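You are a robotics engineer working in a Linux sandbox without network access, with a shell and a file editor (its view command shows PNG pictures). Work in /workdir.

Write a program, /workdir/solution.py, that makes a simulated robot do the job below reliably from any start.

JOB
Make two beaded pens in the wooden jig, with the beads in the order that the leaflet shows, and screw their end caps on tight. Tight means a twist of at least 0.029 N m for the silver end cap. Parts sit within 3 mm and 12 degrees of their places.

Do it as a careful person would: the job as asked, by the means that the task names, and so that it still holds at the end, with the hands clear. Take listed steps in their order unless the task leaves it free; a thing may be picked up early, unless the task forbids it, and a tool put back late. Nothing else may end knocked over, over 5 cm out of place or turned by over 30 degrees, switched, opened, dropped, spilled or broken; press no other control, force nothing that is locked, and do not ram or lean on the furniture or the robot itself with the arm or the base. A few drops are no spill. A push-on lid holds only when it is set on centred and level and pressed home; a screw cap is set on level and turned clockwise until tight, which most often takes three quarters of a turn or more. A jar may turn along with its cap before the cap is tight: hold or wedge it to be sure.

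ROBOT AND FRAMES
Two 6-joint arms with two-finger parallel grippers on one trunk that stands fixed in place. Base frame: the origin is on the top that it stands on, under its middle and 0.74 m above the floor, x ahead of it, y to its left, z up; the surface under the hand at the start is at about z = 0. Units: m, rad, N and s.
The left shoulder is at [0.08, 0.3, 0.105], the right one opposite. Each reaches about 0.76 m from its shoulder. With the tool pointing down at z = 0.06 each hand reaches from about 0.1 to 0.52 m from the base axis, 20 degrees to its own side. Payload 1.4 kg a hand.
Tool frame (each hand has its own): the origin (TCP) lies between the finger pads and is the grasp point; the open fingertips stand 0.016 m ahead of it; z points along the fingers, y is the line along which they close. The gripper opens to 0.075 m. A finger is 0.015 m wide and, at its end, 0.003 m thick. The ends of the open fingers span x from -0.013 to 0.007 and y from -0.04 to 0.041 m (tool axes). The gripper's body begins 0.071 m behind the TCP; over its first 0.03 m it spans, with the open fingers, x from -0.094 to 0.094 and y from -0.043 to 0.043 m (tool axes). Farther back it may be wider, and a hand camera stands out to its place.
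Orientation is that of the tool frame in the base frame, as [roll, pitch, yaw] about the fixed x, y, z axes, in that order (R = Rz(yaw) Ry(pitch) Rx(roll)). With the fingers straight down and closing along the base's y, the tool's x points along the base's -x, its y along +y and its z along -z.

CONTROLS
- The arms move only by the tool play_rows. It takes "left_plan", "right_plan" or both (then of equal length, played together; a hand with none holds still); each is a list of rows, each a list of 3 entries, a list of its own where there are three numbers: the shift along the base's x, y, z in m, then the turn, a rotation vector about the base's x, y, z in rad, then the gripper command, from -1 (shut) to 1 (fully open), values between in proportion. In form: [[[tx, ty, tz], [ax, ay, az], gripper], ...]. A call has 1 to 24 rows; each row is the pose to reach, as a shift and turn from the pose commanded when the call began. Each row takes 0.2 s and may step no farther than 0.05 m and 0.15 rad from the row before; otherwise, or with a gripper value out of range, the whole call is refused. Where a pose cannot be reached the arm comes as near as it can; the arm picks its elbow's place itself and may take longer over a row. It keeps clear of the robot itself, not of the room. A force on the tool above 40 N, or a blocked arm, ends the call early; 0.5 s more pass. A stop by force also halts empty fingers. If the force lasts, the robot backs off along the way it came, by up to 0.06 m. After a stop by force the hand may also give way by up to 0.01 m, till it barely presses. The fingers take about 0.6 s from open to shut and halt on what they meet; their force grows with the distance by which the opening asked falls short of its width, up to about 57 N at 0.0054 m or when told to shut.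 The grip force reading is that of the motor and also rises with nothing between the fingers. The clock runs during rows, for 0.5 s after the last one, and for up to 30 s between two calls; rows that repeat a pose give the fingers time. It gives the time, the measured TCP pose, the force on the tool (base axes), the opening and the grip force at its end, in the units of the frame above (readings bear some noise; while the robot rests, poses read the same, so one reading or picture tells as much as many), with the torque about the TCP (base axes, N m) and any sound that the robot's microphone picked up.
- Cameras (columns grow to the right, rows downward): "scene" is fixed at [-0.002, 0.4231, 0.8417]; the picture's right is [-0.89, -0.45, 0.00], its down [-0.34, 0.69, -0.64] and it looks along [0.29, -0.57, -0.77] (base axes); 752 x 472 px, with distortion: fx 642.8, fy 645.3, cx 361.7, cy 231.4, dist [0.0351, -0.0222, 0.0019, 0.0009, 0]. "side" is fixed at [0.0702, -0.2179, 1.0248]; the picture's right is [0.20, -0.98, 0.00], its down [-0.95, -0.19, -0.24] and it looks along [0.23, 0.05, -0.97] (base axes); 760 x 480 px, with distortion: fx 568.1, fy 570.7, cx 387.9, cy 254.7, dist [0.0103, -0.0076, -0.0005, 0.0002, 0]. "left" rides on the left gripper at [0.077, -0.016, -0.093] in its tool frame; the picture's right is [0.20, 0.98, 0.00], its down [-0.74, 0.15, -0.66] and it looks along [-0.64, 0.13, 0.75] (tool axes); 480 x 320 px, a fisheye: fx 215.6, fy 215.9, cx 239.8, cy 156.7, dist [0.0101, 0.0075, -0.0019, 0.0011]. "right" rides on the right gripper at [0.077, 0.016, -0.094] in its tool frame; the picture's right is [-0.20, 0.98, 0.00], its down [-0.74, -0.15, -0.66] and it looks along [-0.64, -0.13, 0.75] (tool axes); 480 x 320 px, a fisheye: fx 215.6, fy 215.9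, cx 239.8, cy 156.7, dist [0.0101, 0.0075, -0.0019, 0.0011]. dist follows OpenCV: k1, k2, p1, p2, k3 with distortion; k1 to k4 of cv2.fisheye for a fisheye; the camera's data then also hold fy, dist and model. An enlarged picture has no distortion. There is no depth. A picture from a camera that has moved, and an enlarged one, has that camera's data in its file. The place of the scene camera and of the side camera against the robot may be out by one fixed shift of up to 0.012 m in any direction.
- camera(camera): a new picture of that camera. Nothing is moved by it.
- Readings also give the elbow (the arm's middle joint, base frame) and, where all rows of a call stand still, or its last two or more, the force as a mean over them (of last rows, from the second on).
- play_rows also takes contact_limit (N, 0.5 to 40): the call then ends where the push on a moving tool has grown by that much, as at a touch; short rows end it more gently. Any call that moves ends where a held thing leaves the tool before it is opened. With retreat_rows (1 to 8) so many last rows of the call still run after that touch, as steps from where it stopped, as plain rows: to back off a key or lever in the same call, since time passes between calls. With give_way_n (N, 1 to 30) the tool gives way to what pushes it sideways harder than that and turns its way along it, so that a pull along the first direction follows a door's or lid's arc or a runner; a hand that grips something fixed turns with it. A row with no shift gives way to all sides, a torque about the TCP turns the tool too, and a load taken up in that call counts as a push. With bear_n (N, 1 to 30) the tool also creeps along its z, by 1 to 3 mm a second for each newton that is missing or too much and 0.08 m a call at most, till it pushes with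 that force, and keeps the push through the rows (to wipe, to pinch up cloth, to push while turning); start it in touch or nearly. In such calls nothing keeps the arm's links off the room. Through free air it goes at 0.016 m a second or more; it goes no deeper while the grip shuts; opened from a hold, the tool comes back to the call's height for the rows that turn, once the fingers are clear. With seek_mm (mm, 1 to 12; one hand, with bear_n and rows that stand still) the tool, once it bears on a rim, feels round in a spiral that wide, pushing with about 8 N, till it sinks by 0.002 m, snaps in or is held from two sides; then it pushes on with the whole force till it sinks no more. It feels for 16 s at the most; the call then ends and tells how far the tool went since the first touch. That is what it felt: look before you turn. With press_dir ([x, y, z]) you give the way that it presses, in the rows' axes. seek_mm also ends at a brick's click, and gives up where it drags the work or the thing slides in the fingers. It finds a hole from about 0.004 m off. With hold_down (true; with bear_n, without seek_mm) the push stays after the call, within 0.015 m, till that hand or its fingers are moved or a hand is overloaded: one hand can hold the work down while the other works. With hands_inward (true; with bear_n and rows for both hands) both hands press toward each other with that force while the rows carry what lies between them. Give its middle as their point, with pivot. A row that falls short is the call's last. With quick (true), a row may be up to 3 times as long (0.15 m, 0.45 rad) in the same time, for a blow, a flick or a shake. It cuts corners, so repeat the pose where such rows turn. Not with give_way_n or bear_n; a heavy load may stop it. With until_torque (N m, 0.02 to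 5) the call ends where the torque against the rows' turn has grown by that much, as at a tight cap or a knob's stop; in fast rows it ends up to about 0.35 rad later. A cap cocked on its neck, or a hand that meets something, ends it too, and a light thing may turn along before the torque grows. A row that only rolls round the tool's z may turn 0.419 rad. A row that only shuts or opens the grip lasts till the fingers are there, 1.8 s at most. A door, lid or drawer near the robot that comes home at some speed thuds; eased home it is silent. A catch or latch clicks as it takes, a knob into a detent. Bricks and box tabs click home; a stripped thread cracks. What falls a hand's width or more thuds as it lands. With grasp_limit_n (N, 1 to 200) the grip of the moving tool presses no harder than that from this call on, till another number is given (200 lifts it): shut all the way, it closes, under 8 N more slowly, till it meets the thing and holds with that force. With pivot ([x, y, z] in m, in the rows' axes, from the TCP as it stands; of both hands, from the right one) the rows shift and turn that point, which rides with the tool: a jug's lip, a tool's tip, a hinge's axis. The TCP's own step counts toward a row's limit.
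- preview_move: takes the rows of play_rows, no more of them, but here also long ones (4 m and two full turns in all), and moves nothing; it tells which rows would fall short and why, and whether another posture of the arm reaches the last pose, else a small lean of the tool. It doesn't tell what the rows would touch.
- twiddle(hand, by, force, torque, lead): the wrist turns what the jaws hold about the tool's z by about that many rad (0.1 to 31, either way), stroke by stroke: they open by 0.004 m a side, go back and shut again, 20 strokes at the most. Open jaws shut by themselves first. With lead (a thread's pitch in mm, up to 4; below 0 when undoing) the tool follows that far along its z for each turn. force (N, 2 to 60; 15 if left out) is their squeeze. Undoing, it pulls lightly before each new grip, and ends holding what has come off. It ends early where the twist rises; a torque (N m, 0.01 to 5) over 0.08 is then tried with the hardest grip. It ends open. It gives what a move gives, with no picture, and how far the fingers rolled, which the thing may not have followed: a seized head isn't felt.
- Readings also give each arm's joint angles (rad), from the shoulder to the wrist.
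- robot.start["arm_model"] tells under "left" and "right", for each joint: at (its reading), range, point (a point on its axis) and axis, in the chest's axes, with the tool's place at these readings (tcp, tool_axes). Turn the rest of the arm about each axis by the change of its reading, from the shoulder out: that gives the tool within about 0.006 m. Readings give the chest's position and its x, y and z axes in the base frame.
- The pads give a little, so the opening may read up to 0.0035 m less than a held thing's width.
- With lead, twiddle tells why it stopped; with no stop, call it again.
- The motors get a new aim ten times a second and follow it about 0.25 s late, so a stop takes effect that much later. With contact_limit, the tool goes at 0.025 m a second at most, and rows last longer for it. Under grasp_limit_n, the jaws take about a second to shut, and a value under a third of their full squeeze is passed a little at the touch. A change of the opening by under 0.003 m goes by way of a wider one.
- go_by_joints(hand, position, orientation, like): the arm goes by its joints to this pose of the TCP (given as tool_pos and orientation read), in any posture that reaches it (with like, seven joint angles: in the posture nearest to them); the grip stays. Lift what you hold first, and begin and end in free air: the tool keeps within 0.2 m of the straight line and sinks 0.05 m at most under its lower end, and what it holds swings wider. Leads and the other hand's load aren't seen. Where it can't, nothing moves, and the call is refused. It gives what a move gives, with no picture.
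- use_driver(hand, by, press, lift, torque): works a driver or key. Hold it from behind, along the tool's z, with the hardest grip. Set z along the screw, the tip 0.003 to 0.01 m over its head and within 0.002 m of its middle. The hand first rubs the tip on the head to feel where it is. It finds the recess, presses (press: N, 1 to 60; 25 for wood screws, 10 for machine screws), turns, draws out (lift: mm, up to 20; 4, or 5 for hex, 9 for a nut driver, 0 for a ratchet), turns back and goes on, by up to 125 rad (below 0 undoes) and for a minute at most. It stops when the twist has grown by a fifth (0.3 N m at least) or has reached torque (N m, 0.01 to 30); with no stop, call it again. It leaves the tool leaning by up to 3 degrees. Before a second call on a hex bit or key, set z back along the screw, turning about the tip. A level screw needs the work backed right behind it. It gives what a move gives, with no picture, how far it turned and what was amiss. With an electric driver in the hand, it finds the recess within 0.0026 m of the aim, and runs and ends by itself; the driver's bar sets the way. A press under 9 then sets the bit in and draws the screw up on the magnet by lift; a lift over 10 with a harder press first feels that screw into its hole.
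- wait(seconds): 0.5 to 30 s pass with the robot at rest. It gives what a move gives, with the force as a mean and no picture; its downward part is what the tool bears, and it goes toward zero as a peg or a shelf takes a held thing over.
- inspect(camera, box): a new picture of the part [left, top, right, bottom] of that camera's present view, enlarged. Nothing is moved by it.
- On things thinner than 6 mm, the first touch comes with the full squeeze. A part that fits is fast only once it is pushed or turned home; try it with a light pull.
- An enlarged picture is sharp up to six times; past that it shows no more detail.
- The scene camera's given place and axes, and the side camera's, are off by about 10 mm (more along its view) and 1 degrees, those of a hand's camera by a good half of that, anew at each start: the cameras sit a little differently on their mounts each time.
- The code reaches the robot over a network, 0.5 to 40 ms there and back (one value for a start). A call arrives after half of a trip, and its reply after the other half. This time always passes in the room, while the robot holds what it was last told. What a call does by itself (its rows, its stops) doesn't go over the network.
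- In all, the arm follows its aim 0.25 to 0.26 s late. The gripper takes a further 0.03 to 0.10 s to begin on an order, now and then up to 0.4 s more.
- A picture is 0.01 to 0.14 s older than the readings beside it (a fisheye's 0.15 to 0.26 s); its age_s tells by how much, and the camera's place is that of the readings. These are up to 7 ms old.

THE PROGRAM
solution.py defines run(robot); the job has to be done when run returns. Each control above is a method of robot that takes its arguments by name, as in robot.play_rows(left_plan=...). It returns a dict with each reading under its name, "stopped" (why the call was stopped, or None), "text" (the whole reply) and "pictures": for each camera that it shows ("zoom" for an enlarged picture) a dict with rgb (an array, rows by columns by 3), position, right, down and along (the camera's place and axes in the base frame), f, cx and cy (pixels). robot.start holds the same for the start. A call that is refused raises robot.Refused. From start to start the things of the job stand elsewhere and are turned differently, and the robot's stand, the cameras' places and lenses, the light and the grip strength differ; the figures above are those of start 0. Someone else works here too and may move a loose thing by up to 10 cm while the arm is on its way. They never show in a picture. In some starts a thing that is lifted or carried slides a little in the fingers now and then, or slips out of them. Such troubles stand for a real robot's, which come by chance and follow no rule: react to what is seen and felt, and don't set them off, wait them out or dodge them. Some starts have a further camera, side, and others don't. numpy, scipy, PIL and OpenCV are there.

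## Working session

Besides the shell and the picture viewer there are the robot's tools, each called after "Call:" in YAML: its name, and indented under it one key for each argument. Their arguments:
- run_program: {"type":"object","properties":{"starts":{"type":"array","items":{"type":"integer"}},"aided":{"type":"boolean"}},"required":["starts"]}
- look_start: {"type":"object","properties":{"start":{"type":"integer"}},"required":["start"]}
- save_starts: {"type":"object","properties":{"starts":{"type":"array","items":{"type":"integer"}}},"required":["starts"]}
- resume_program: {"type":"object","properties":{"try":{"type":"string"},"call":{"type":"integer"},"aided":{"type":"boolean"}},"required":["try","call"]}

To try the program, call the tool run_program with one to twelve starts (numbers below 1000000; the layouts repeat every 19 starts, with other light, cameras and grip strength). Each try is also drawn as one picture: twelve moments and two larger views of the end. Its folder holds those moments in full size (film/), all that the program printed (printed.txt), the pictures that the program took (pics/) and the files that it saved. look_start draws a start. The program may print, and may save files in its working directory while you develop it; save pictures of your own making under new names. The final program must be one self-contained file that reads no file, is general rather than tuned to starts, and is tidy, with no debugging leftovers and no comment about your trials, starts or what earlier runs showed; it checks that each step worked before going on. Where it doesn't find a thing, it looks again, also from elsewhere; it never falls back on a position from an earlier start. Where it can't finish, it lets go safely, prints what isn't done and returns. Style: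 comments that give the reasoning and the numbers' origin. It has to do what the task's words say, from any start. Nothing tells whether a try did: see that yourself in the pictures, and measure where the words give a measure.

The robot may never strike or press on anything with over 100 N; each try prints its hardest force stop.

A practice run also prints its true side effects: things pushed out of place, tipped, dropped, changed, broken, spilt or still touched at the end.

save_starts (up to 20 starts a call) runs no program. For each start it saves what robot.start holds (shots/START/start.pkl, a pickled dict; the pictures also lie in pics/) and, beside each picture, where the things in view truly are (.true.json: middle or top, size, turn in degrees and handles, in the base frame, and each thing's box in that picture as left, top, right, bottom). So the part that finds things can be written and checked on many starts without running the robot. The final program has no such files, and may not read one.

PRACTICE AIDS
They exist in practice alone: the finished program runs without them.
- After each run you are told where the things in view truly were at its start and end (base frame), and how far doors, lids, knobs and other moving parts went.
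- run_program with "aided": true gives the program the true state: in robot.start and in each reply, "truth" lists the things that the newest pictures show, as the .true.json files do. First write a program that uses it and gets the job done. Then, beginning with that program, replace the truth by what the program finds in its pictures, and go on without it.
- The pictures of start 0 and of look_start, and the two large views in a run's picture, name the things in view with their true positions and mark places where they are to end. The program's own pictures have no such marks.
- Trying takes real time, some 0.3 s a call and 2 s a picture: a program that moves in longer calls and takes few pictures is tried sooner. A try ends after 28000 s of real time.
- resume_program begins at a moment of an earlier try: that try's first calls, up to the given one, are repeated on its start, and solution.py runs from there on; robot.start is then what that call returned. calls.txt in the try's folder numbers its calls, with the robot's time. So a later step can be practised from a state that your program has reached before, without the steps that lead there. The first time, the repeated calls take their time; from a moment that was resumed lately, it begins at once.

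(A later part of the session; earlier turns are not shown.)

```bash
cd /workdir && cat src/a_geom.py src/b_arm.py
```

```text
"""Make two beaded pens in the jig: blanks, purple, daisy, yellow and pink beads, end caps.

The arms read several degrees wrong and their joints stick, so the program first calibrates
them against the beads lying on the table, and then fits every part under the eyes of both
hand cameras: one hand carries the part, the other watches from the side.
Lengths are in metres and angles in radians; MM turns millimetres into metres.
"""
import copy
import itertools
from collections import Counter, namedtuple
from functools import cached_property

import cv2
import numpy as np
from scipy import ndimage
from scipy.sparse.csgraph import shortest_path
from scipy.spatial import cKDTree
from scipy.spatial.transform import Rotation

MM = 0.001
EX, EY, UP = np.eye(3)


class Trouble(Exception):
    """A step did not work out; the caller tries again or gives the job up."""


class Lost(Trouble):
    """Something is not where it was thought to be; the table has to be looked over again."""


# ---------------------------------------------------------------- geometry

def norm(v):
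    return np.linalg.norm(v, axis=-1)


def unit(v):
    return np.asarray(v, float) / (norm(v)[..., None] + 1e-12)


def turn(vector):
    return Rotation.from_rotvec(vector).as_matrix()


def turn_of(matrix):
    return Rotation.from_matrix(matrix).as_rotvec()


def heading(yaw):
    return np.array([np.cos(yaw), np.sin(yaw), 0.0])


def bearing(v):
    return np.arctan2(v[..., 1], v[..., 0])


def wrap(angle):
    return (angle + np.pi) % (2 * np.pi) - np.pi


def level(v):
    return np.asarray(v) * [1.0, 1.0, 0.0]


def attitude(yaw, tilt, bank=0.0):
    """Tool axes with the fingers leaning by tilt from straight down toward the heading yaw, and sideways by bank."""
    return turn(UP * yaw) @ turn(-EY * tilt) @ np.diag([-1.0, 1.0, -1.0]) @ turn(EX * bank)


def frame_about(axis, toward=EX):
    """Axes whose z is the given one and whose x lies as near to `toward` as it can."""
    z = unit(axis)
    y = np.cross(z, toward)
    y = unit(y if norm(y) > 0.1 else np.cross(z, np.roll(toward, 1)))
    return np.column_stack([np.cross(y, z), y, z])


class Chain:
    """Kinematics of one arm, for one posture or a stack of them."""

    JOINTS = [0, 1, 3, 4, 5, 6]     # of the seven angles that are read, the third is a dummy

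    def __init__(self, start, side):
        model = start["arm_model"][side]
        chest, axes = np.array(start["chest position"]), np.array(start["chest axes"])
        self.rest = np.array(model["at"])[self.JOINTS]
        self.low, self.high = np.array(model["range"])[self.JOINTS].T
        self.low[2] = 0.42      # the arm is stretched out at 0.38, and cannot be steered about there
        self.points = np.array(model["point"])[self.JOINTS] @ axes + chest
        self.axes = unit(np.array(model["axis"])[self.JOINTS] @ axes)
        self.tcp = np.array(model["tcp"]) @ axes + chest
        self.tool = turn(turn_of((np.array(model["tool_axes"]) @ axes).T))
        self.skew = np.array([np.cross(np.eye(3), a) for a in self.axes])
        self.base = level(self.points[0])

    def moved(self, shift, lean):
        """The same arm on a base that is shifted and leans."""
        other, R = copy.copy(self), turn(lean)
        other.points, other.tcp = ((p - self.base) @ R.T + self.base + shift for p in (self.points, self.tcp))
        other.axes, other.tool, other.skew = self.axes @ R.T, R @ self.tool, R @ self.skew @ R.T
        return other

    def forward(self, q):
        """TCP, tool axes, and each joint's place and axis."""
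        angle = (np.asarray(q) - self.rest)[..., None, None]
        step = np.eye(3) + np.sin(angle) * self.skew + (1 - np.cos(angle)) * (self.skew @ self.skew)
        R, at = step[..., 0, :, :], np.broadcast_to(self.points[0], np.shape(q)[:-1] + (3,))
        places, axes = [at], [R @ self.axes[0]]
        for j in range(1, 6):
            at = at + R @ (self.points[j] - self.points[j - 1])
            R = R @ step[..., j, :, :]
            places.append(at)
            axes.append(R @ self.axes[j])
        return at + R @ (self.tcp - self.points[5]), R @ self.tool, np.stack(places, -2), np.stack(axes, -2)

    def pose(self, q):
        return self.forward(q)[:2]

    def jacobian(self, q, point=np.zeros(3)):
        """Pose of a point of the tool, and its shift and turn for each joint."""
        p, R, places, axes = self.forward(q)
        p = p + R @ point
        return p, R, np.concatenate([np.cross(axes, p[..., None, :] - places), axes], -1).swapaxes(-1, -2)

    def solve(self, p, R, low, high, seed=None):
        """Postures between low and high that come nearest to a stack of poses, and which of them get there."""
        p, R = np.reshape(p, (-1, 3)), np.reshape(R, (-1, 3, 3))
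        q = np.tile(self.rest if seed is None else seed, (len(p), 1))
        if seed is None:
            # The first joint aims at the wrist; the last makes up the rest of the heading.
            wrist = p + R @ (self.tool.T @ (self.points[5] - self.tcp + 0.055 * UP))
            swing = wrap(bearing(wrist - self.base) - bearing(self.points[5] - self.base))
            roll = wrap(bearing(R[:, :, 1]) - bearing(self.tool[:, 1]) - swing)
            q[:, 0] += swing * np.sign(self.axes[0, 2])
            q[:, 5] += roll * np.sign(self.axes[5, 2])
        weight, live = np.array([1, 1, 1, 0.1, 0.1, 0.1]), np.arange(len(p))
        q, reached = np.clip(q, low, high), np.zeros(len(p), bool)
        for _ in range(25):
            now, axes, J = self.jacobian(q[live])
            error = np.c_[p[live] - now, turn_of(R[live] @ axes.swapaxes(1, 2))] * weight
            reached[live] = norm(error) < 1e-5
            Jt, free = (J * weight[:, None]).swapaxes(1, 2), True
            for _ in range(2):
                # Joints that the step would take past their ends are left out of it.
                Jt = Jt * free
                step = np.linalg.solve(Jt @ Jt.swapaxes(1, 2) + 1e-5 * np.eye(6), Jt @ error[..., None])[..., 0]
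                free = np.where(step > 0, q[live] < high, q[live] > low)[..., None]
            q[live] = np.clip(q[live] + step * 0.4 / np.maximum(np.abs(step).max(1, keepdims=True), 0.4), low, high)
            live = live[np.abs(step).max(1) > 1e-5]
            if not len(live):
                break
        return q, reached

    def gravity(self, q):
        """Gravity's torque on each joint (kg m), for rough masses of upper arm, forearm and hand."""
        p, R, places, axes = self.forward(q)
        lumps = ((1.3, (places[..., 1, :] + places[..., 2, :]) / 2, 2),
                 (1.0, (places[..., 2, :] + places[..., 3, :]) / 2, 3),
                 (1.0, p + R @ [-0.04, 0.0, -0.14], 6))
        return sum(mass * (np.cross(at[..., None, :] - places, -UP) * axes).sum(-1) * (np.arange(6) < borne)
                   for mass, at, borne in lumps)


# ---------------------------------------------------------------- pictures

class View:
    """One picture of a hand camera, placed by the arm's calibration."""

    def __init__(self, arm, picture):
        self.arm, self.q, self.width = arm, arm.q, arm.width
        self.rgb = np.ascontiguousarray(picture["rgb"])
        self.size = np.array(self.rgb.shape[1::-1])
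        self.focal = np.array([picture["f"], picture.get("fy", picture["f"])])
        self.centre = np.array([picture["cx"], picture["cy"]])
        self.fisheye = picture["dist"] if picture.get("model") == "fisheye" else None
        self.place()

    def place(self):
        self.tcp, self.tool = self.arm.pose(self.q)
        self.eye, self.axes = self.arm.camera(self.q)

    @cached_property
    def edges(self):
        return Edges(self)

    @cached_property
    def logs(self):
        """log(red / green), log(blue / green) and log(green) of each pixel."""
        r, g, b = cv2.split(np.log(cv2.GaussianBlur(self.rgb.astype(np.float32), (0, 0), 0.7) + 4))
        return np.dstack([r - g, b - g, g])

    def tint(self):
        return self.logs - self.arm.wood

    def bend(self, angle):
        k, t = self.fisheye, angle * angle
        return angle * (1 + t * (k[0] + t * (k[1] + t * (k[2] + t * k[3]))))

    def pixel(self, d):
        """Where a direction, given in the camera's axes, shows."""
        if self.fisheye is None:
            return d[..., :2] / np.maximum(d[..., 2:], 1e-6) * self.focal + self.centre
        off = norm(d[..., :2])[..., None] + 1e-12
        return d[..., :2] / off * self.bend(np.arctan2(off, d[..., 2:])) * self.focal + self.centre

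    def project(self, points):
        return self.pixel((np.asarray(points) - self.eye) @ self.axes)

    def direction(self, pixels):
        """The direction of pixels in the camera's axes."""
        xy = (np.asarray(pixels, float) - self.centre) / self.focal
        if self.fisheye is None:
            return unit(np.concatenate([xy, np.ones_like(xy[..., :1])], -1))
        angle = bent = norm(xy)[..., None] + 1e-12
        for _ in range(6):
            angle = angle * bent / self.bend(angle)
        return np.concatenate([xy / bent * np.sin(angle), np.cos(angle)], -1)

    def ray(self, pixels):
        return self.direction(pixels) @ self.axes.T

    def on_plane(self, pixels, height):
        ray = self.ray(pixels)
        return self.eye + ray * (height - self.eye[2]) / np.minimum(ray[..., 2:], -1e-3)

    def holds(self, pixels, border=1):
        return ((pixels >= border) & (pixels <= self.size - 1 - border)).all(-1)

    def sample(self, image, pixels):
        pixels = np.asarray(pixels, np.float32)
        flat = pixels if pixels.ndim == 3 else pixels[None]
        out = cv2.remap(image, flat, None, cv2.INTER_LINEAR, borderMode=cv2.BORDER_REPLICATE)
        return out if pixels.ndim == 3 else out[0]


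# ---------------------------------------------------------------- the arms

OPEN = 0.075
ROW_SHIFT, ROW_TURN = 0.045, 0.14       # a little under the limits of one row
ROWS_PER_CALL = 20                      # keeps a call's whole turn under half a circle
PLAY = np.array([2.5, 0.4, 0.2, 0.4, 1.3, 0.4]) / 1000      # each link trails its motor by so much
FRICTION = np.array([4, 8, 5.5, 4.5, 4.5, 4.5]) / 1000      # and each motor its command
FEW_JOINTS = [list(c) for count in (1, 2, 3) for c in itertools.combinations(range(5), count)]


class Arm:
    """One arm. Postures named q are the motors' readings less their play; `true` corrects them."""

    def __init__(self, rig, side):
        self.rig, self.side = rig, side
        start = rig.robot.start
        self.chain = Chain(start, side)
        self.q = self.chain.rest
        self.note(start)
        self.aim, self.jaws = self.q, 1.0
        p, R = self.chain.pose(self.q)
        picture = start["pictures"][side]
        axes = np.column_stack([picture["right"], picture["down"], picture["along"]])
        self.mount = R.T @ (np.array(picture["position"]) - p), turn(turn_of(R.T @ axes))
        self.correct(np.zeros(24))
        self.wide = View(self, picture)
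        self.lag = np.array([-FRICTION, FRICTION])
        self.wood = None        # the table's colour to this camera
        self.clear = None       # the pixels of its wide picture that the open hand leaves free
        self.grip = None
        self.barred = []        # postures that it could not get to, or saw too little from

    def correct(self, errors):
        """Take on the joints' offsets and flex under gravity, and the shift and turn of camera and base."""
        self.errors, self.offset, self.flex = errors, errors[:6], errors[6:12]
        self.lens, self.lens_axes = self.mount[0] + errors[12:15], turn(errors[15:18]) @ self.mount[1]
        self.model = self.chain.moved(errors[18:21], errors[21:])

    def note(self, reply):
        """Fuse the joint angles (rounded to 1 mrad) with the pose (0.1 mm and 0.8 mrad of noise)."""
        q = np.array(reply[self.side + "_joint angles"])[Chain.JOINTS]
        p, R, J = self.chain.jacobian(q)
        read = Rotation.from_euler("xyz", reply[self.side + "_orientation"]).as_matrix()
        weight = 1 / np.repeat([0.1 * MM, 0.0008], 3)
        miss = np.r_[reply[self.side + "_tool_pos"] - p, turn_of(read @ R.T)] * weight
        self.motors = q + np.linalg.lstsq(np.r_[J * weight[:, None], np.eye(6) / 0.00035],
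                                          np.r_[miss, np.zeros(6)], rcond=None)[0]
        self.q = np.clip(self.q, self.motors - PLAY, self.motors + PLAY)
        self.width = reply[self.side + "_gripper_width"]
        self.force = np.array(reply[self.side + "_contact_force"])

    def true(self, q):
        return q + self.offset + self.flex * self.chain.gravity(q)

    def reading(self, true):
        """What the motors read in a true posture."""
        q = true - self.offset
        return q - self.flex * self.chain.gravity(q - self.flex * self.chain.gravity(q))

    def pose(self, q=None):
        return self.model.pose(self.true(self.q if q is None else q))

    def postures(self, p, R, near=None):
        """Postures for a stack of true poses, and which of them can be taken."""
        low, high = self.chain.low + 0.03, self.chain.high - 0.03
        error = self.true(self.chain.rest) - self.chain.rest
        true, reached = self.model.solve(p, R, low + error, high + error, None if near is None else self.true(near))
        return np.clip(self.reading(true), low - 0.02, high + 0.02), reached & (self.leeway(self.reading(true)) > 0.01)

    def dread(self, q):
        """A cost for postures near those that did not serve."""
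        return sum(8.0 * (np.abs(q - barred).max(-1) < 0.25) for barred in self.barred)

    def leeway(self, q):
        return np.minimum(q - self.chain.low, self.chain.high - q).min(-1)

    def camera(self, q=None):
        p, R = self.pose(q)
        return p + R @ self.lens, R @ self.lens_axes

    def look(self):
        self.rig.settle()
        return View(self, self.rig.robot.camera(camera=self.side)["pictures"][self.side])

    def enlarge(self, centre, half):
        """An enlarged picture about a pixel of the wide one."""
        self.rig.settle()
        centre = np.clip(np.round(centre), half, self.wide.size - half)
        box = [int(v) for v in np.r_[centre - half, centre + half]]
        return View(self, self.rig.robot.inspect(camera=self.side, box=box)["pictures"]["zoom"])

    def zoom(self, point, radius):
        """An enlarged picture of what lies within radius of the point; 80 px give the full detail."""
        eye, axes = self.camera()
        half = np.clip(self.wide.focal[0] * radius / norm(point - eye), 40, 150)
        return self.enlarge(self.wide.pixel((point - eye) @ axes), int(half))

    def rows_to(self, waypoints):
        """Postures from the present aim through the waypoints, a row apart."""
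        rows, last = [], self.aim
        for q in waypoints:
            for count in itertools.count(1):
                steps = np.linspace(last, q, count + 1)
                p, R = self.chain.pose(steps)
                if norm(np.diff(p, axis=0)).max() < ROW_SHIFT and \
                        norm(turn_of(R[1:] @ R[:-1].swapaxes(1, 2))).max() < ROW_TURN:
                    break
            rows, last = rows + list(steps[1:]), q
        return rows

    def plan(self, rows):
        """Postures as rows for the robot."""
        p0, R0 = self.chain.pose(self.aim)
        return [[(p - p0).tolist(), turn_of(R @ R0.T).tolist(), self.jaws] for p, R in zip(*self.chain.pose(np.array(rows)))]

    def may(self, waypoints):
        """Whether the robot, which keeps its own distance from itself, would let the arm go this way."""
        rows = self.rows_to(waypoints)
        plan = self.plan(rows[::-1][::1 + len(rows) // 24][::-1])
        try:
            reply = self.rig.robot.preview_move(**{self.side + "_plan": plan})["text"]
        except self.rig.robot.Refused:
            return True
        log("may", reply[:200]) if "fall short" in reply else None
        return "would meet" not in reply

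    def astray(self):
        """Whether it is farther from its aim than friction and its weight explain."""
        (p, aimed), (R, wanted) = self.chain.pose(np.array([self.motors, self.aim]))
        return norm(p - aimed) > 25 * MM or norm(turn_of(R @ wanted.T)) > 0.12

    def follow(self, path, **options):
        """Move through postures, each command led by as much as its joint will trail it."""
        path = np.asarray(path)
        step = np.diff(np.r_[[self.q], path], axis=0)
        lead = np.clip(step / 0.001, -1, 1) * (np.ptp(self.lag, axis=0) / 2 + PLAY) + self.lag.mean(0)
        stopped = self.rig.play({self: path + lead}, **options)
        if self.grip and self.width < 4 * MM:
            self.grip = None
            raise Lost("the load has slipped out of the fingers")
        return stopped

    def line(self, goal, attitude=None, point=np.zeros(3), pace=12 * MM, **options):
        """Move a point of the tool straight to the goal, by about `pace` a row."""
        p, R = self.pose()
        start, swing = p + R @ point, np.zeros(3) if attitude is None else turn_of(attitude @ R.T)
        count = int(max(norm(goal - start) / pace, norm(swing) / 0.1)) + 1
        share = np.arange(1, count + 1)[:, None] / count
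        axes = turn(share * swing) @ R
        return self.follow(self.postures(start + share * (goal - start) - axes @ point, axes, self.q)[0], **options)

    def shift(self, by, **options):
        return self.line(self.pose()[0] + by, **options)

    def step(self, change):
        """Turn some joints by a little; the others are commanded to the middle of their dead band."""
        before, moved = self.motors, change != 0
        way = (change > 0).astype(int), np.arange(6)
        aim = np.where(moved, self.q + change + np.sign(change) * PLAY + self.lag[way], before + self.lag.mean(0))
        self.rig.play({self: [aim]})
        return aim - self.motors, self.motors - before

    def nudge(self, point, goal, across, upright, tries=7):
        """Bring a point of the tool to the goal within the given distances.

        A joint that is moved at all lands about 1.2 mrad off, so each step moves as few as will do.
        """
        unit_miss = np.array([across, across, upright, 0.03, 0.03, 0.03])
        for _ in range(tries):
            p, _, J = self.model.jacobian(self.true(self.q), point)
            miss, J = np.r_[goal - p, 0, 0, 0] / unit_miss, J / unit_miss[:, None]
            if norm(miss[:2]) < 1 and abs(miss[2]) < 1:
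                return
            options = []
            for joints in FEW_JOINTS + [list(range(6))]:
                change = np.zeros(6)
                change[joints] = np.linalg.lstsq(J[:, joints], miss, rcond=None)[0]
                options.append((norm(miss - J @ change) ** 2 + (J[:3, joints] ** 2).sum() * 0.0012 ** 2, change))
            change = min(options, key=lambda option: option[0])[1]
            trailed, crept = self.step(change)
            for j in range(6):
                if change[j]:
                    way = int(change[j] > 0)
                    self.lag[way, j] += 0.15 * (np.clip(trailed[j], -0.02, 0.02) - self.lag[way, j])
                elif abs(crept[j]) > 0.001:
                    self.lag[:, j] -= 0.15 * np.clip(crept[j], -0.01, 0.01)

    def dip_line(self, point):
        """How a point of the tool moves for each metre that the shoulder alone lowers it, and the joint's turn."""
        way = self.model.jacobian(self.true(self.q), point)[2][:3, 1]
        return -way / way[2], -1 / way[2]

    def dip(self, point, depth):
        """Lower the tool by the shoulder alone, which strays least."""
        self.step(np.eye(6)[1] * depth * self.dip_line(point)[1])

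    def set_jaws(self, width):
        """Have the fingers go to this opening with the next move."""
        self.jaws = float(np.clip(2 * width / OPEN - 1, -1, 1))

    def open(self, width):
        self.set_jaws(width)
        self.rig.play({self: [self.aim]})

    def shut(self, force):
        self.jaws = -1.0
        self.rig.play({self: [self.aim]}, grasp_limit_n=force)

    def anchor(self):
        """Rows count from the commanded pose, which no reading tells; going by joints sets it."""
        p, R = self.chain.pose(self.motors)
        self.aim = self.motors
        try:
            self.rig.note(self.rig.robot.go_by_joints(
                hand=self.side, position=p.tolist(), orientation=Rotation.from_matrix(R).as_euler("xyz").tolist()))
        except self.rig.robot.Refused:
            pass


class Rig:
    """Both arms and the calls that move them."""

    def __init__(self, robot):
        self.robot = robot
        self.arms = [Arm(self, side) for side in ("left", "right")]
        self.still = True

    def other(self, arm):
        return self.arms[arm is self.arms[0]]

    def note(self, reply):
        for arm in self.arms:
            arm.note(reply)
        self.still = False
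        return reply

    def settle(self):
        """A picture is up to 0.26 s old, and the arm is only just at rest when a move ends."""
        if not self.still:
            self.note(self.robot.wait(seconds=0.5))
            self.still = True

    def play(self, plans, **options):
        """Move each arm through its waypoints. Returns why it was stopped, or None."""
        plans = {arm: arm.rows_to(waypoints) for arm, waypoints in plans.items()}
        length = max(map(len, plans.values()))
        for first in range(0, length, ROWS_PER_CALL):
            call = {}
            for arm, rows in plans.items():
                rows = (rows + rows[-1:] * (length - len(rows)))[first:first + ROWS_PER_CALL]
                call[arm.side + "_plan"], arm.aim = arm.plan(rows), rows[-1]
            reply = self.note(self.robot.play_rows(**call, **options))
            if reply["stopped"] or any(arm.astray() for arm in plans):
                log("ASTRAY", reply["stopped"], *[(arm.aim - arm.motors) for arm in plans])
                for arm in plans:
                    arm.anchor()
                return reply["stopped"] or "it fell short"
        return None
```

```bash
cd /workdir && cat src/f_space.py src/g_things.py src/h_survey.py
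```

```text
# ---------------------------------------------------------------- keeping clear

# Balls that fill the hand: x, y, z and radius in the tool's axes; a finger's y counts outward from its pad.
FINGER_BALLS = np.array([(4, 1.5, 13, 3), (-2, 1.5, 13, 3), (3, 3, 4, 4.5), (-8, 2.5, 5, 4), (1, 5, -8, 7),
                         (-15, 3, -5, 6), (-3, 8, -23, 12), (-26, 6, -22, 11), (-8, 18, -45, 21), (-45, 8, -46, 16),
                         (-80, 10, -60, 16)]) * MM
HAND_BALLS = np.array([(-14, 24, -84, 28), (-14, -24, -84, 28), (-76, 24, -84, 28), (-76, -24, -84, 28),
                       (-44, 0, -115, 40), (-44, 0, -150, 40), (20, 8, -128, 17), (50, 12, -118, 17),
                       (80, 16, -97, 24)]) * MM
# Balls along the links: the shares of the shoulder, the elbow and the wrist's first two joints in each centre.
LINK_BALLS = np.array([(0.4, 0.6, 0, 0, 0.05), (0, 1, 0, 0, 0.075), (0, 0.75, 0.25, 0, 0.07), (0, 0.5, 0.5, 0, 0.06),
                       (0, 0.25, 0.75, 0, 0.055), (0, 0, 1, 0, 0.05), (0, 0, 0.5, 0.5, 0.048), (0, 0, 0, 1, 0.048)])
TRUNK = np.concatenate([ring(0.055 if z < 0.1 else 0.03, z, 24) for z in np.arange(0.01, 0.7, 0.012)])
FOOT_BALLS, FOOT = np.array([(0, 0.03, 0.04), (0, -0.03, 0.04)]), 0.08       # a hand is kept so far from its own arm's foot
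APART = 0.024       # the robot stops an arm this far from the other one
TUCKED = np.array([0, -0.5, 1.8, 1.4, 1.57, 0])     # the hand high and near its own shoulder


def balls(arm, q, width=None):
    """The balls that fill an arm and its load: centres for a stack of postures, and radii."""
    p, R, places, _ = arm.model.forward(arm.true(np.reshape(q, (-1, 6))))
    width = max(arm.width, (arm.jaws + 1) / 2 * OPEN) if width is None else width
    own = [np.c_[on_finger(FINGER_BALLS[:, :3], side, width), FINGER_BALLS[:, 3]] for side in (-1, 1)]
    own.append(HAND_BALLS * [1, np.sign(arm.lens[1]), 1, 1])
    own = np.concatenate(own + ([arm.grip.balls()] if arm.grip else []))
    return (np.concatenate([p[:, None] + own[:, :3] @ R.swapaxes(1, 2), LINK_BALLS[:, :4] @ places[:, 1:5]], 1),
            np.r_[own[:, 3], LINK_BALLS[:, 4]])


def gaps_between(centres, others, radii):
    """How far each centre is from the nearest of some balls."""
    squares = (centres ** 2).sum(-1)[..., None] - 2 * centres @ others.T + (others ** 2).sum(-1)
    return (np.sqrt(np.maximum(squares, 0)) - radii).min(-1)


class Space:
    """What the arms have to keep clear of, as clouds of points, and the ways round it."""

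    def __init__(self, rig):
        self.rig = rig
        self.fixed = cKDTree(TRUNK)
        self.things = []        # loose things, each with its points()

    def gaps(self, centres, spare=()):
        loose = [thing.points() for thing in self.things if thing not in spare]
        trees = [self.fixed] + ([cKDTree(np.concatenate(loose))] if loose else [])
        return np.min([centres[..., 2]] + [tree.query(centres, distance_upper_bound=0.12)[0] for tree in trees], 0)

    def room(self, arm, q, width=None, spare=(), beside=None, wish=8 * MM):
        """For a stack of postures, the least gap and a cost that grows as gaps fall short of the wish.

        `beside` is the other arm's posture. Big balls wish for more, as the arm's errors grow with the lever.
        """
        centres, radii = balls(arm, q, width)
        gaps = self.gaps(centres, spare)
        hand = slice(-len(LINK_BALLS))
        gaps[:, hand] = np.minimum(gaps[:, hand], gaps_between(centres[:, hand], arm.chain.base + FOOT_BALLS, FOOT))
        if beside is not None:
            others, sizes = balls(self.rig.other(arm), beside)
            gaps = np.minimum(gaps, gaps_between(centres, others[0], sizes + APART))
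        gaps -= radii
        return gaps.min(1), (np.maximum(1 - gaps / np.maximum(wish, np.minimum(radii, 25 * MM)), 0) ** 2).sum(1)

    def route(self, arm, goal):
        """Postures on the way to the goal: the cheapest chain of straight joint moves over some high places."""
        ends = np.array([arm.q, goal])
        beside = self.rig.other(arm).q
        allowed = min(4 * MM, self.room(arm, ends, beside=beside)[0].min() - 2 * MM)

        def rate(legs):
            paths = [np.linspace(a, b, 3 + int(np.abs(b - a) @ [0.5, 0.5, 0.4, 0.3, 0.2, 0.12] / 0.025)) for a, b in legs]
            gap, cost = self.room(arm, np.concatenate(paths), beside=beside, wish=30 * MM)
            cuts = np.cumsum([0] + [len(path) for path in paths[:-1]])
            return np.minimum.reduceat(gap, cuts), np.add.reduceat(1 + cost, cuts)

        if rate([ends])[0][0] > 25 * MM:
            return [goal]
        nodes = list(ends) + [np.r_[swing, TUCKED[1:]] for swing in (arm.q[0], goal[0], 0.0)]
        for q in ends:
            p, R = arm.pose(q)
            inward = unit(level(arm.chain.base - p))
            offsets = np.array([0.05 * UP, 0.13 * UP, 0.22 * UP, 0.1 * UP + 0.08 * inward, 0.2 * UP + 0.14 * inward,
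                                -0.08 * R[:, 2]])
            nodes += list(arm.postures(p + offsets, [R] * len(offsets), q)[0])
        pairs = list(itertools.combinations(range(len(nodes)), 2))
        gap, cost = rate([(nodes[i], nodes[j]) for i, j in pairs])
        table = np.zeros((len(nodes),) * 2)
        table[tuple(np.transpose(pairs))] = cost * (gap > allowed)
        length, previous = shortest_path(table, directed=False, indices=1, return_predecessors=True)
        if np.isinf(length[0]):
            return None
        chain = [previous[0]]
        while chain[-1] != 1:
            chain.append(previous[chain[-1]])
        return [nodes[i] for i in chain]

    def travel(self, arm, goal, *beyond, others_yield=True):
        """Take the arm to a posture from which it can go on to those beyond. If need be the other arm makes way."""
        other = self.rig.other(arm)
        for attempt in range(3):
            (centres, radii), (others, sizes) = balls(arm, np.array([goal, *beyond])), balls(other, other.q)
            free = not others_yield or (gaps_between(centres, others[0], sizes) - radii).min() > APART + 8 * MM
            way = self.route(arm, goal) if free else None
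            if way is not None and arm.may(way + list(beyond)):
                # A pause at each corner keeps the lagging arm from cutting it.
                if not arm.follow([q for q in way[:-1] for _ in range(2)] + way[-1:]):
                    return
            elif others_yield:
                self.travel(other, TUCKED, others_yield=False)
                others_yield = False
            elif np.abs(arm.q - TUCKED).max() > 0.1 and goal is not TUCKED and attempt < 2:
                self.travel(arm, TUCKED, others_yield=False)
        arm.barred.append(goal)
        raise Trouble(f"the {arm.side} arm finds no free way")


# ---------------------------------------------------------------- the things of the job

class Pen:
    """A blank, by its point and its axes (x toward a corner of the barrel), and the parts on its rod."""

    def __init__(self, point, yaw):
        self.point, self.axes = point, turn(UP * yaw)
        self.parts, self.tight = [], False

    def along(self, length):
        return self.point + self.axes[:, 2] * length

    def filled(self):
        """How far from the point the free length of the rod begins."""
        return BARREL_TOP + sum(kind.height for kind in self.parts)

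    def points(self):
        rings = [ring(BARREL if z < BARREL_TOP else DAISY.radius if z < self.filled() + 2 * MM else 3 * MM, z, 8)
                 for z in np.arange(0, max(PEN_LENGTH, self.filled()) + 2 * MM, 4 * MM)]
        return self.point + np.concatenate(rings) @ self.axes.T


class Rack:
    def __init__(self, middle, yaw):
        self.yaw, self.cloud = yaw, block(middle, yaw, RACK_SIZE)

    def points(self):
        return self.cloud


class Grip:
    """A thing in a hand: its lowest point and its axes, both in the tool's axes."""

    def __init__(self, arm, kind, point, axes, fit=True):
        p, R = arm.pose()
        self.arm, self.kind, self.point, self.axes = arm, kind, R.T @ (point - p), R.T @ axes
        self.width = arm.width
        self.fit = fit      # whether it can go to its place as it is held

    def place(self):
        p, R = self.arm.pose()
        return p + R @ self.point, R @ self.axes

    def seen_at(self, point):
        p, R = self.arm.pose()
        self.point = R.T @ (point - p)

    def balls(self):
        rows = [(self.kind.height / 2, self.kind.radius)] if self.kind else \
            [(z, BARREL if z < BARREL_TOP else 4 * MM) for z in np.arange(6 * MM, PEN_LENGTH, 12 * MM)]
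        return np.array([[*(self.point + self.axes[:, 2] * z), radius] for z, radius in rows])

    def covers(self, view):
        """What the fingers hide of it: from the side the near one does, their own camera looks between them."""
        p, R = self.arm.pose()
        side = (view.eye - p) @ R[:, 1]
        return finger_covers(view, p, R, self.arm.width, [np.sign(side)] * int(abs(side) > self.arm.width / 2))


def barrel_outline(view, point, axes, low, high, ends=(False, False)):
    return shaft_outline(view, *(point + ring(BARREL, z, 6) @ axes.T for z in (low, high)), ends)


def rod_outline(view, top, axis, length, tip=True):
    axes = frame_about(axis)
    return shaft_outline(view, *(top + ring(ROD, z, 24) @ axes.T for z in (-length, 0)), (False, tip))


def pad_point(attitudes, height, radius=0.0):
    """The point between the pads that lies at this height when the fingertips, shut on a radius, touch the table."""
    x, y, z = np.moveaxis(-attitudes[..., 2, :], -1, 0)
    overhang = np.maximum(6 * MM * x, -5.5 * MM * x) + np.abs(y) * (radius + 2.5 * MM)
    depth = (height - overhang) / z
    # Less than 3 mm of the tips would hardly hold, so there the point moves toward their lower corner.
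    aside = np.clip(np.maximum(3 * MM - depth, 0) * z * x / (x * x + 0.01), -4 * MM, 4 * MM)
    return np.stack([MM + aside, 0 * x, 15.5 * MM - depth - aside * x / z], -1)


def hole_outline(view, centre, yaw):
    return trace(hull(view.project(centre + ring(HOLE, 0, 6) @ turn(UP * yaw).T)), step=2.0)


def pixels_for(view, point, length):
    return view.focal[0] * length / norm(point - view.eye)


def range_by_size(view, outline_at, guess, reach, grow, **options):
    """Place a thing from one picture: its direction by its outline's shift, its distance by the outline's size."""
    for reach, grow in ((pixels_for(view, guess, reach), grow), (5, 0.04)):
        fit = view.edges.fit(outline_at(guess), view.project(guess), reach, grow, **options)
        guess = view.eye + view.ray(fit.pixel) * norm(guess - view.eye) / fit.scale
    return guess, fit.share


def spot_part(view, kind, centre, axis, reach):
    """The place of a part along its line of sight, as far off as was thought, and the share of its outline."""
    fit = view.edges.fit(part_outline(view, kind, centre, axis, mouth=False), view.project(centre),
                         pixels_for(view, centre, reach), 0.05)
    return view.eye + view.ray(fit.pixel) * norm(centre - view.eye), fit.share


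def bore_shows(view, kind, centre, axis):
    """Above zero if a bead's bore shows where this axis puts it, below if not; zero if no end faces the camera.

    The mouth of a bore is at least 40 % darker than the face round it.
    """
    facing = unit(view.eye - centre) @ axis
    if kind is CAP or abs(facing) < 0.3:
        return 0.0
    axes, top = frame_about(axis * np.sign(facing)), kind.height / 2
    mouth, face = (view.sample(view.logs[..., 2], view.project(centre + points @ axes.T))
                   for points in (ring(1.0 * MM, top - 0.6 * MM, 16), ring(3.9 * MM, top, 24)))
    return np.clip(np.percentile(face, 20) - mouth.mean() - 0.25, -0.25, 0.5)


def likely_axis(sightings, kind):
    """The axis of a part, from which of its ways of lying best explains the (view, centre) pairs."""
    leans = (75, 90, 107, 180) if kind is CAP else (45, 60, 75, 90)
    axes = [UP] + [turn(heading(yaw) * np.radians(lean)) @ UP
                   for lean in leans for yaw in np.arange(1 if lean == 180 else 24) * np.pi / 12]
    scores = np.zeros(len(axes))
    for (view, centre), (i, axis) in itertools.product(sightings, enumerate(axes)):
        seen, share = spot_part(view, kind, centre, axis, 3 * MM)
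        scores[i] += share + 0.5 * bore_shows(view, kind, seen, axis)
    log("axis", scores[0] / scores[1:].max(), axes[scores[1:].argmax() + 1])
    scores[0] *= 1.04       # of so many wrong outlines one fits well by chance
    return axes[scores.argmax()]


def has_colour(view, kind, centre):
    """Whether a part shows the colour of its kind."""
    spots = np.concatenate([ring(r * kind.radius, 0, 24) for r in (0.3, 0.55, 0.7, 0.8)]) @ view.axes.T
    tint = view.sample(view.tint(), view.project(centre + spots))
    if kind.colour:
        return np.median(share_of(tint, kind.colour)) > 0.55
    gaudy = max(np.median(share_of(tint, other.colour)) for other in BEADS if other.colour)
    return gaudy < 0.55 and (np.mean(tint[:, 2] < -0.9) > 0.25) == (kind is DAISY)


class Track:
    """A point of a thing, followed through the pictures of both hands.

    The two cameras disagree by some millimetres, but alike for two things that are close together,
    so the gap between two tracked points is true to a fraction of a millimetre.
    """

    def __init__(self, outline, rise=0.2, **options):
        self.outline, self.options, self.rise = outline, options, rise
        self.strays, self.fits = {}, []

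    def find(self, views, guess, reach):
        """Across each view the outline tells the place far better than along the upright, which counts by `rise`."""
        rows, rays, self.fits = [], [], []
        for view in views:
            expected = guess + self.strays.get(view.arm, 0)
            self.fits.append(view.edges.fit(self.outline(view, expected), view.project(expected),
                                            pixels_for(view, guess, reach), **self.options))
            rays.append(view.ray(self.fits[-1].pixel))
            across = unit(np.cross(rays[-1], UP))
            rows += [(normal, normal @ view.eye) for normal in (across, self.rise * np.cross(across, rays[-1]))]
        point = np.linalg.lstsq(*map(np.array, zip(*rows)), rcond=None)[0]
        for view, ray in zip(views, rays):
            self.strays[view.arm] = view.eye + ray * (ray @ (point - view.eye)) - point
        return point

    @property
    def share(self):
        return min(fit.share for fit in self.fits)

    def axis(self, views, point, axis):
        """The thing's long axis, from how its outline had to be turned in each view."""
        normals = []
        for view, fit in zip(views, self.fits):
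            run = np.diff(view.project([point, point + 0.02 * axis]), axis=0)[0] @ [1, 1j] * np.exp(1j * fit.turn)
            normals.append(np.cross(view.ray(fit.pixel), view.ray(fit.pixel + [run.real, run.imag])))
        found = unit(np.cross(*normals))
        return found * np.sign(found @ axis)


# ---------------------------------------------------------------- the survey

# High postures that sweep the table between the arms, with the wrist rolled both ways to calibrate it.
SURVEY = np.array([(0, -0.45, 1.9, 1.48, 1.57, 0), (0.05, -0.25, 1.7, 1.48, 1.57, 1.0), (0, -0.05, 1.5, 1.47, 1.57, 0),
                   (0.25, 0, 1.47, 1.48, 1.6, -1.4), (0.3, 0.05, 1.2, 1.45, 1.57, 0), (0.75, 0.15, 1.3, 1.48, 1.85, 1.4),
                   (0.85, 0.1, 1.32, 1.45, 1.57, 0), (0.7, 0.1, 1.37, 1.48, 1.5, -1.6),
                   (1.2, -0.45, 1.9, 1.48, 1.57, -0.3), (0.6, -0.3, 1.75, 1.48, 1.57, 0)])
SWEEP = list(zip(SURVEY, SURVEY[[9, 8, 7, 6, 5, 4, 3, 2, 1, 0]]))       # one arm is out while the other is in


class Scene:
    """Where everything is, as far as the hand cameras have seen it."""

    def __init__(self, rig):
        self.rig, self.space, self.calibration = rig, Space(rig), Calibration(rig)
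        self.holes, self.yaw = [], None     # the jig's two holes, and the heading of its long side
        self.pens = [None, None]            # what stands in them
        self.rack, self.blanks, self.parts = None, [], []
        self.rejected = []                  # parts that a near look did not bear out
        self.boards = None
        self.stale = False                  # whether something is not where the map has it

    def update(self):
        self.space.things = [thing for thing in [self.rack] + self.blanks + self.parts + self.pens if thing]

    def pens_at(self, point):
        return [pen for pen in self.pens if pen and norm(level(pen.point - point)) < 0.02]

    def first_survey(self):
        """Sweep the table, calibrate the arms by the coloured beads and the fingertips, and map it."""
        rig, arms = self.rig, self.rig.arms
        rig.play({arm: [np.r_[arm.q[0], SURVEY[2, 1:]]] for arm in arms})
        for arm in arms:
            arm.anchor()
        fingers = []
        for width, pictures in ((OPEN / 4, [(-1, 1)]), (OPEN, [(-1,), (1,)])):
            for arm in arms:
                arm.set_jaws(width)
            rig.play({arm: [SURVEY[0]] * 3 for arm in arms})
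            for arm, sides in itertools.product(arms, pictures):
                p, R = arm.pose()
                view = arm.zoom(p + R @ [0, np.mean(sides) * arm.width / 2, 3 * MM], 0.02)
                fingers += [(view, side) for side in sides]
        views = []
        for postures in SWEEP:
            rig.play({arm: [q] for arm, q in zip(arms, postures)})
            views += [arm.look() for arm in arms]
        for arm in arms:
            own = [view for view in views if view.arm is arm]
            arm.wood = wood_colour(own)
            table = ndimage.binary_opening(np.any([bare(view.tint()) for view in own], 0), np.ones((5, 5)))
            arm.clear = ndimage.binary_erosion(table, np.ones((5, 5))).astype(np.float32)
        self.calibrate(views, fingers)
        holes = find_holes(views)
        if not holes:
            raise Trouble("the jig is not to be seen")
        self.holes, self.yaw = [np.r_[hole, JIG_SIZE[2]] for hole in holes], bearing(holes[1] - holes[0])
        self.chart(views)

    def calibrate(self, views, fingers):
        """At first the rays to one bead scatter by centimetres, so grouping and fitting take turns, ever stricter."""
        sightings = {kind: bead_sightings(views, kind) for kind in BEADS if kind.colour}
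        marks = []
        for radius, slack in ((0.04, 8), (0.015, 3), (0.008, 1), (0.008, 1)):
            fits = [fingertip(view, side, 20 if marks else 170) for view, side in fingers]
            self.calibration.tips = [(on_finger(PAD_CORNER, side, view.width), Sighting(view, view.direction(fit.pixel), 0.001))
                                     for (view, side), fit in zip(fingers, fits) if fit.share > 0.4]
            earlier, marks = marks, [part for kind in sightings for part in gather(kind, sightings[kind], radius)[:2]]
            if len(marks) < 3:
                raise Trouble("too few beads are in sight to calibrate the arms")
            for part in marks * (slack == 1):
                height = min(earlier, key=lambda old: norm(old.centre - part.centre)).centre[2]
                part.floor = BOARD_TOP * (height - part.kind.height / 2 > BOARD_TOP / 2)
            self.calibration.solve(marks, slack)
            for view in views + [view for view, _ in fingers]:
                view.place()

    def survey_again(self):
        """Sweep the table once more, round what now stands in the jig."""
        views = []
        for arm in self.rig.arms:
            arm.set_jaws(OPEN)
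            self.space.travel(self.rig.other(arm), TUCKED)
            for q in SURVEY[::-1]:
                if self.space.room(arm, q, beside=TUCKED)[0][0] > 0.02:
                    self.space.travel(arm, q)
                    views.append(arm.look())
        self.chart(views)

    def chart(self, views):
        """Map all that is loose from a sweep's pictures."""
        jig, pens = np.mean(self.holes, 0), [pen for pen in self.pens if pen]
        leaflet, jig_points = find_leaflet(views, jig), block(jig, self.yaw, JIG_SIZE)
        if len(pens) < 2:
            self.find_blanks(views)
        blocks = [jig_points] + [thing.points() for thing in pens + self.blanks + [self.rack] if thing]
        screens = [leaflet[leaflet[:, 2] > 0.015][::7]] + blocks
        low, high = overhead(views, TABLE, [7 * MM, 17 * MM], screens)
        self.boards = around(low["board"], 12 * MM, 22 * MM) > 0.5
        self.parts = []
        for kind, spots in find_parts(low, high, jig, blocks).items():
            wanted = 2 - sum(kind in pen.parts for pen in pens)
            if kind.colour:
                spots = [part.centre[:2] for part in gather(kind, bead_sightings(views, kind, pens), 8 * MM)] + spots
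            for spot in spots:
                taken = [part.centre for part in self.parts] + [part.centre for part in self.rejected if part.kind is kind]
                if sum(part.kind is kind for part in self.parts) < wanted and all(norm(spot - other[:2]) > 13 * MM for other in taken):
                    self.parts.append(Part(kind, np.r_[spot, self.floor(spot) + kind.height / 2]))
        known = [leaflet] + blocks + [[part.centre] for part in self.parts]
        self.space.fixed = cKDTree(np.concatenate([TRUNK, leaflet, jig_points, find_clutter(views, low, known, screens)]))
        self.stale = False
        self.update()
        log("chart", *[f"{p.kind.name[:3]}{p.centre[0]*1000:.0f},{p.centre[1]*1000:.0f}" for p in self.parts], *[b.point for b in self.blanks])

    def find_blanks(self, views):
        barrels = find_barrels(views)
        pair = best_pair(barrels, RACK_PITCH)
        if pair:
            self.rack = Rack(np.r_[np.mean(pair, 0), 0], bearing(pair[1] - pair[0]))
        self.blanks = [Pen(np.r_[spot, SEAT], self.rack.yaw) for spot in pair or [spot for _, spot in barrels[:1]]]

    def floor(self, point):
        cell = np.clip(np.round((point[:2] - TABLE[0, 0]) / CELL).astype(int), 0, np.array(self.boards.shape) - 1)
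        return BOARD_TOP * self.boards[tuple(cell)]


def bead_sightings(views, kind, pens=()):
    """The beads of a colour in wide pictures, but for those on the pens."""
    return [Sighting(view, view.direction(pixel), 0.0012) for view in views for pixel in coloured_beads(view, kind)
            if all(norm(view.project(pen.points()) - pixel).min() > 8 for pen in pens)]
```

```bash
cd /workdir && cat tmp/t4.py; tail -30 runs/047_start109/log.txt | cut -c1-220; cat dev/lg.sh dev/fm.py dev/calls.py dev/off.py; df -h . | tail -1; du -sh runs
```

```text
VAR=[0]; FIRST=[True]
def work_in(self, grip, hole, corner, side):
    v=VAR[0] if FIRST[0] else 0; arm, shoulder = grip.arm, grip.point + grip.axes[:, 2] * SHOULDER
    upright=turn(UP*corner)@grip.axes.T
    fwd=unit(level(upright[:,2])); fwd=heading(corner+np.round(wrap(bearing(fwd)-corner)/(np.pi/3))*np.pi/3); sid=np.cross(UP,fwd)*side
    F=np.array([fwd,sid,UP]); out=[]
    def orbit(rf,rs,cf,z):
        ang=np.radians(60+np.r_[180:-361:-30]); return [(cf+rf*np.cos(a),rs*np.sin(a),z) for a in ang]
    way,lean,legs={
     0:((0.5,0.866),0.1,[[(0,0,-4),(0,0,-4),(-2.5,-4.3,-4)]+orbit(9,9,0,-4)+[(2,3.5,-4),(0,0,-4)]]),
     1:((0,1),0.2,[[(-1,-2,-1),(-3,-2,-5)],[(-3,3,-5),(-3,8,-5)],[(0,8,-5),(0,8,-5),(-3,8,-5),(-5.5,8,-5),(-5.5,8,-5),(-2,8,-5)]]),
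     2:((0.5,0.866),0.2,[[(-1,-2,-1),(-4,-3,-5)],orbit(5,8,-2.5,-5)[:8],orbit(5,8,-2.5,-5)[8:]]),
     3:((1,0),0.2,[[(-2,0,-1),(-4.5,0,-4)],[(-2,0,-4),(1,0,-4)],[(1,4,-4),(1,4,-4),(1,0,-4),(1,-4,-4),(1,-4,-4),(1,0,-4)]]),
     4:((-1,0),0.15,[[(1.5,0,-1),(-1,0,-5)],[(-4,0,-5),(-7,0,-5)],[(-7,4,-5),(-7,4,-5),(-7,0,-5),(-7,-4,-5),(-7,-4,-5),(-7,0,-5)]])}[v]
    R=turn(lean*np.cross(UP,np.r_[way,0]@F))@upright
    arm.line(hole+3*MM*UP,R,shoulder)
    for leg in legs:
        path=hole+np.array(leg)@F*MM
        arm.follow(arm.postures(path-R@shoulder,[R]*len(path),arm.q)[0])
        p,A=arm.pose(); out.append(F@(p+A@shoulder-hole))
    arm.line(hole-8*MM*UP-3*MM*fwd,upright,shoulder,pace=3*MM)
    p,A=arm.pose(); end=p+A@shoulder-hole
    log('RUB',v,int(FIRST[0]),arm.side[0],*out,'end',F@end,'OK' if end[2]<-2.7*MM else '-'); FIRST[0]=False
    return end[2]<-2.7*MM
Job.work_in=work_in
def DEV(job):
    sc=job.scene; sc.first_survey(); job.fetch_blank(); keep=list(sc.blanks); hs=list(sc.holes)
    for n in range(15):
        VAR[0]=(n+1)%5; FIRST[0]=True
        sc.holes=[hs[n%2],hs[1-n%2]]; sc.pens=[None,None]
        grip=next(a.grip for a in job.rig.arms if a.grip)
        for k in range(2):
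            try: job.seat_blank(grip); break
            except Trouble as e: log('TROUBLE',e)
        pen=sc.pens[0]; sc.pens=[None,None]; sc.blanks=[pen]; pen.axes=turn(UP*sc.yaw); sc.update(); job.fetch_blank()
316/319s f68 RUB 1 1 r [0.4 0.4 1.3] [0.6 1.3 1.2] [0.5 0.2 0.9] end [0.4 -0.7 0.0] -
320/322s f70 pen 0.948 0.886 [-1.1 0.1 24.7] [2.8 1.9 1000.0] [0.7 3.3 -0.0]
325/325s f72 pen 0.948 0.792 [0.1 -0.3 14.5] [-6.3 -2.6 1000.0] [-0.1 -1.0 -0.0]
329/333s f72 RUB 0 0 r [-0.7 0.3 -3.7] end [-0.6 0.3 -5.1] OK
332/334s f74 pen 0.979 0.792 [-0.5 -0.6 -4.4] [-11.2 -5.0 999.9] [1.3 -0.5 0.0]
334/337s f74 pushed [0.0 -0.4 0.1] [0.2 -0.3 2.9]
339/341s f76 seated 0.932 [0.2 -0.0 0.8]
345/345s f77 blank 0.886 [0.0 -1.0 2.5]
348/349s f77 width 0.01
357/358s f79 pen 0.95 0.767 [-1.6 4.1 17.5] [16.5 -18.1 999.7] [11.3 -7.5 -0.2]
362/361s f81 pen 0.935 0.856 [0.7 -0.0 16.7] [2.6 -3.2 1000.0] [-0.6 -2.4 -0.0]
367/370s f81 RUB 2 1 l [1.9 1.2 1.3] [6.0 3.6 -0.5] [5.2 1.9 3.2] end [-1.4 -0.2 -5.7] OK
370/371s f83 pen 0.933 0.862 [7.4 -8.3 12.4] [-39.4 46.0 998.2] [-2.8 0.4 -0.1]
371/374s f83 ASTRAY None [2.8 28.5 23.2 26.5 -0.7 4.4]
373/378s f83 ASTRAY None [3.6 52.4 28.8 16.4 12.2 -11.5]
374/379s f83 pushed [6.9 -13.9 37.9] [-0.5 0.0 0.3]
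379/382s f85 seated 0.178 [-5.8 9.2 0.9]
385/389s f86 blank 0.211 [-0.8 0.1 2.0]
385/389s f86 Traceback (most recent call last):
  File "solution.py", line 2055, in run
    (DEV if 'DEV' in globals() else Job.do)(job)
    ~~~~~~~~~~~~~~~~~~~~~~~~~~~~~~~~~~~~~~~^^^^^
  File "solution.py", line 2095, in DEV
    pen=sc.pens[0]; sc.pens=[None,None]; sc.blanks=[pen]; pen.axes=turn(UP*sc.yaw); sc.update(); job.fetch_blank()
                                                                                                 ~~~~~~~~~~~~~~~^^
  File "solution.py", line 1564, in fetch_blank
    raise Lost("the blank is not where it was seen")
<run_path>.Lost: the blank is not where it was seen

385/389s f86 END
#!/bin/bash
# lg.sh RUN [pattern] : short view of a log
for d in /workdir/runs/$1*; do echo "== $(basename $d)"; grep -E "${2:-TROUBLE|Error|Trouble:|Lost:|END|LEFT}" $d/log.txt | cut -c1-${3:-150}; done
"""montage of fit overlays: fm.py RUN|tmp cols size a:b|i ..."""
import sys,glob,cv2,numpy as np,os
d='/workdir/tmp/fit' if sys.argv[1]=='tmp' else glob.glob(f'/workdir/runs/{sys.argv[1]}*')[0]+'/fit'; cols=int(sys.argv[2]); H=int(sys.argv[3]); idx=[]
for a in sys.argv[4:]: idx+=range(*map(int,a.split(':'))) if ':' in a else [int(a)]
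ims=[]
for i in idx:
    im=cv2.imread(f'{d}/{i:03d}.jpg')
    if im is None: continue
    im=cv2.resize(im,(H,H),interpolation=cv2.INTER_AREA) if im.shape[0]!=H or im.shape[1]!=H else im; im=(255*(im/255.)**0.8).astype(np.uint8); cv2.putText(im,str(i),(3,14),0,0.5,(0,255,255),1); ims.append(im)
ims+=[ims[0]*0]*(-len(ims)%cols); cv2.imwrite('/workdir/tmp/m.png',np.vstack([np.hstack(ims[i:i+cols]) for i in range(0,len(ims),cols)]))
"""calls.py RUN a b : what the calls reported"""
import sys; sys.path.insert(0,'/workdir/dev')
from rec import *
log=read(sys.argv[1],False)[1:]
for n in range(int(sys.argv[2]),min(len(log),int(sys.argv[3]))):
    nm,k,r=log[n]
    if isinstance(r,str): print(n,nm,'REFUSED',r); continue
    if nm in('inspect','camera','wait','preview_move'): continue
    s='left' if 'left_plan' in k or k.get('hand')=='left' else 'right'; pl=k.get(s+'_plan',[[[0,0,0],0,0]])
    print(n,s[0],len(pl),(np.array(pl[-1][0])*1000).round(1),r[s+'_tool_pos'],r[s+'_joint angles'],r[s+'_contact_force'],r[s+'_gripper_width'],[l[:230] for l in r['text'].split('\n') if not l.startswith(('left','right','chest','time'))])
"""offline replay: off.py RUN [ck number]"""
import sys,os,glob; sys.path[:0]=['/workdir/dev','/workdir']
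os.system('rm -f /workdir/tmp/fit/*')
import solution as S
from rec import *
run=sys.argv[1]; r=Rec(None,run); ck=None
base=int(open(f'/workdir/runs/{run}/log.txt').readline().split('/')[0]); S.CK=''
if len(sys.argv)>2:
    ck=f'{run}/ck{int(sys.argv[2]):04d}.pkl'; r.n=int(sys.argv[2])-base
S.run(r,ck)
/dev/vda        252G  6.1G   76G   8% /
4.4G	runs
```

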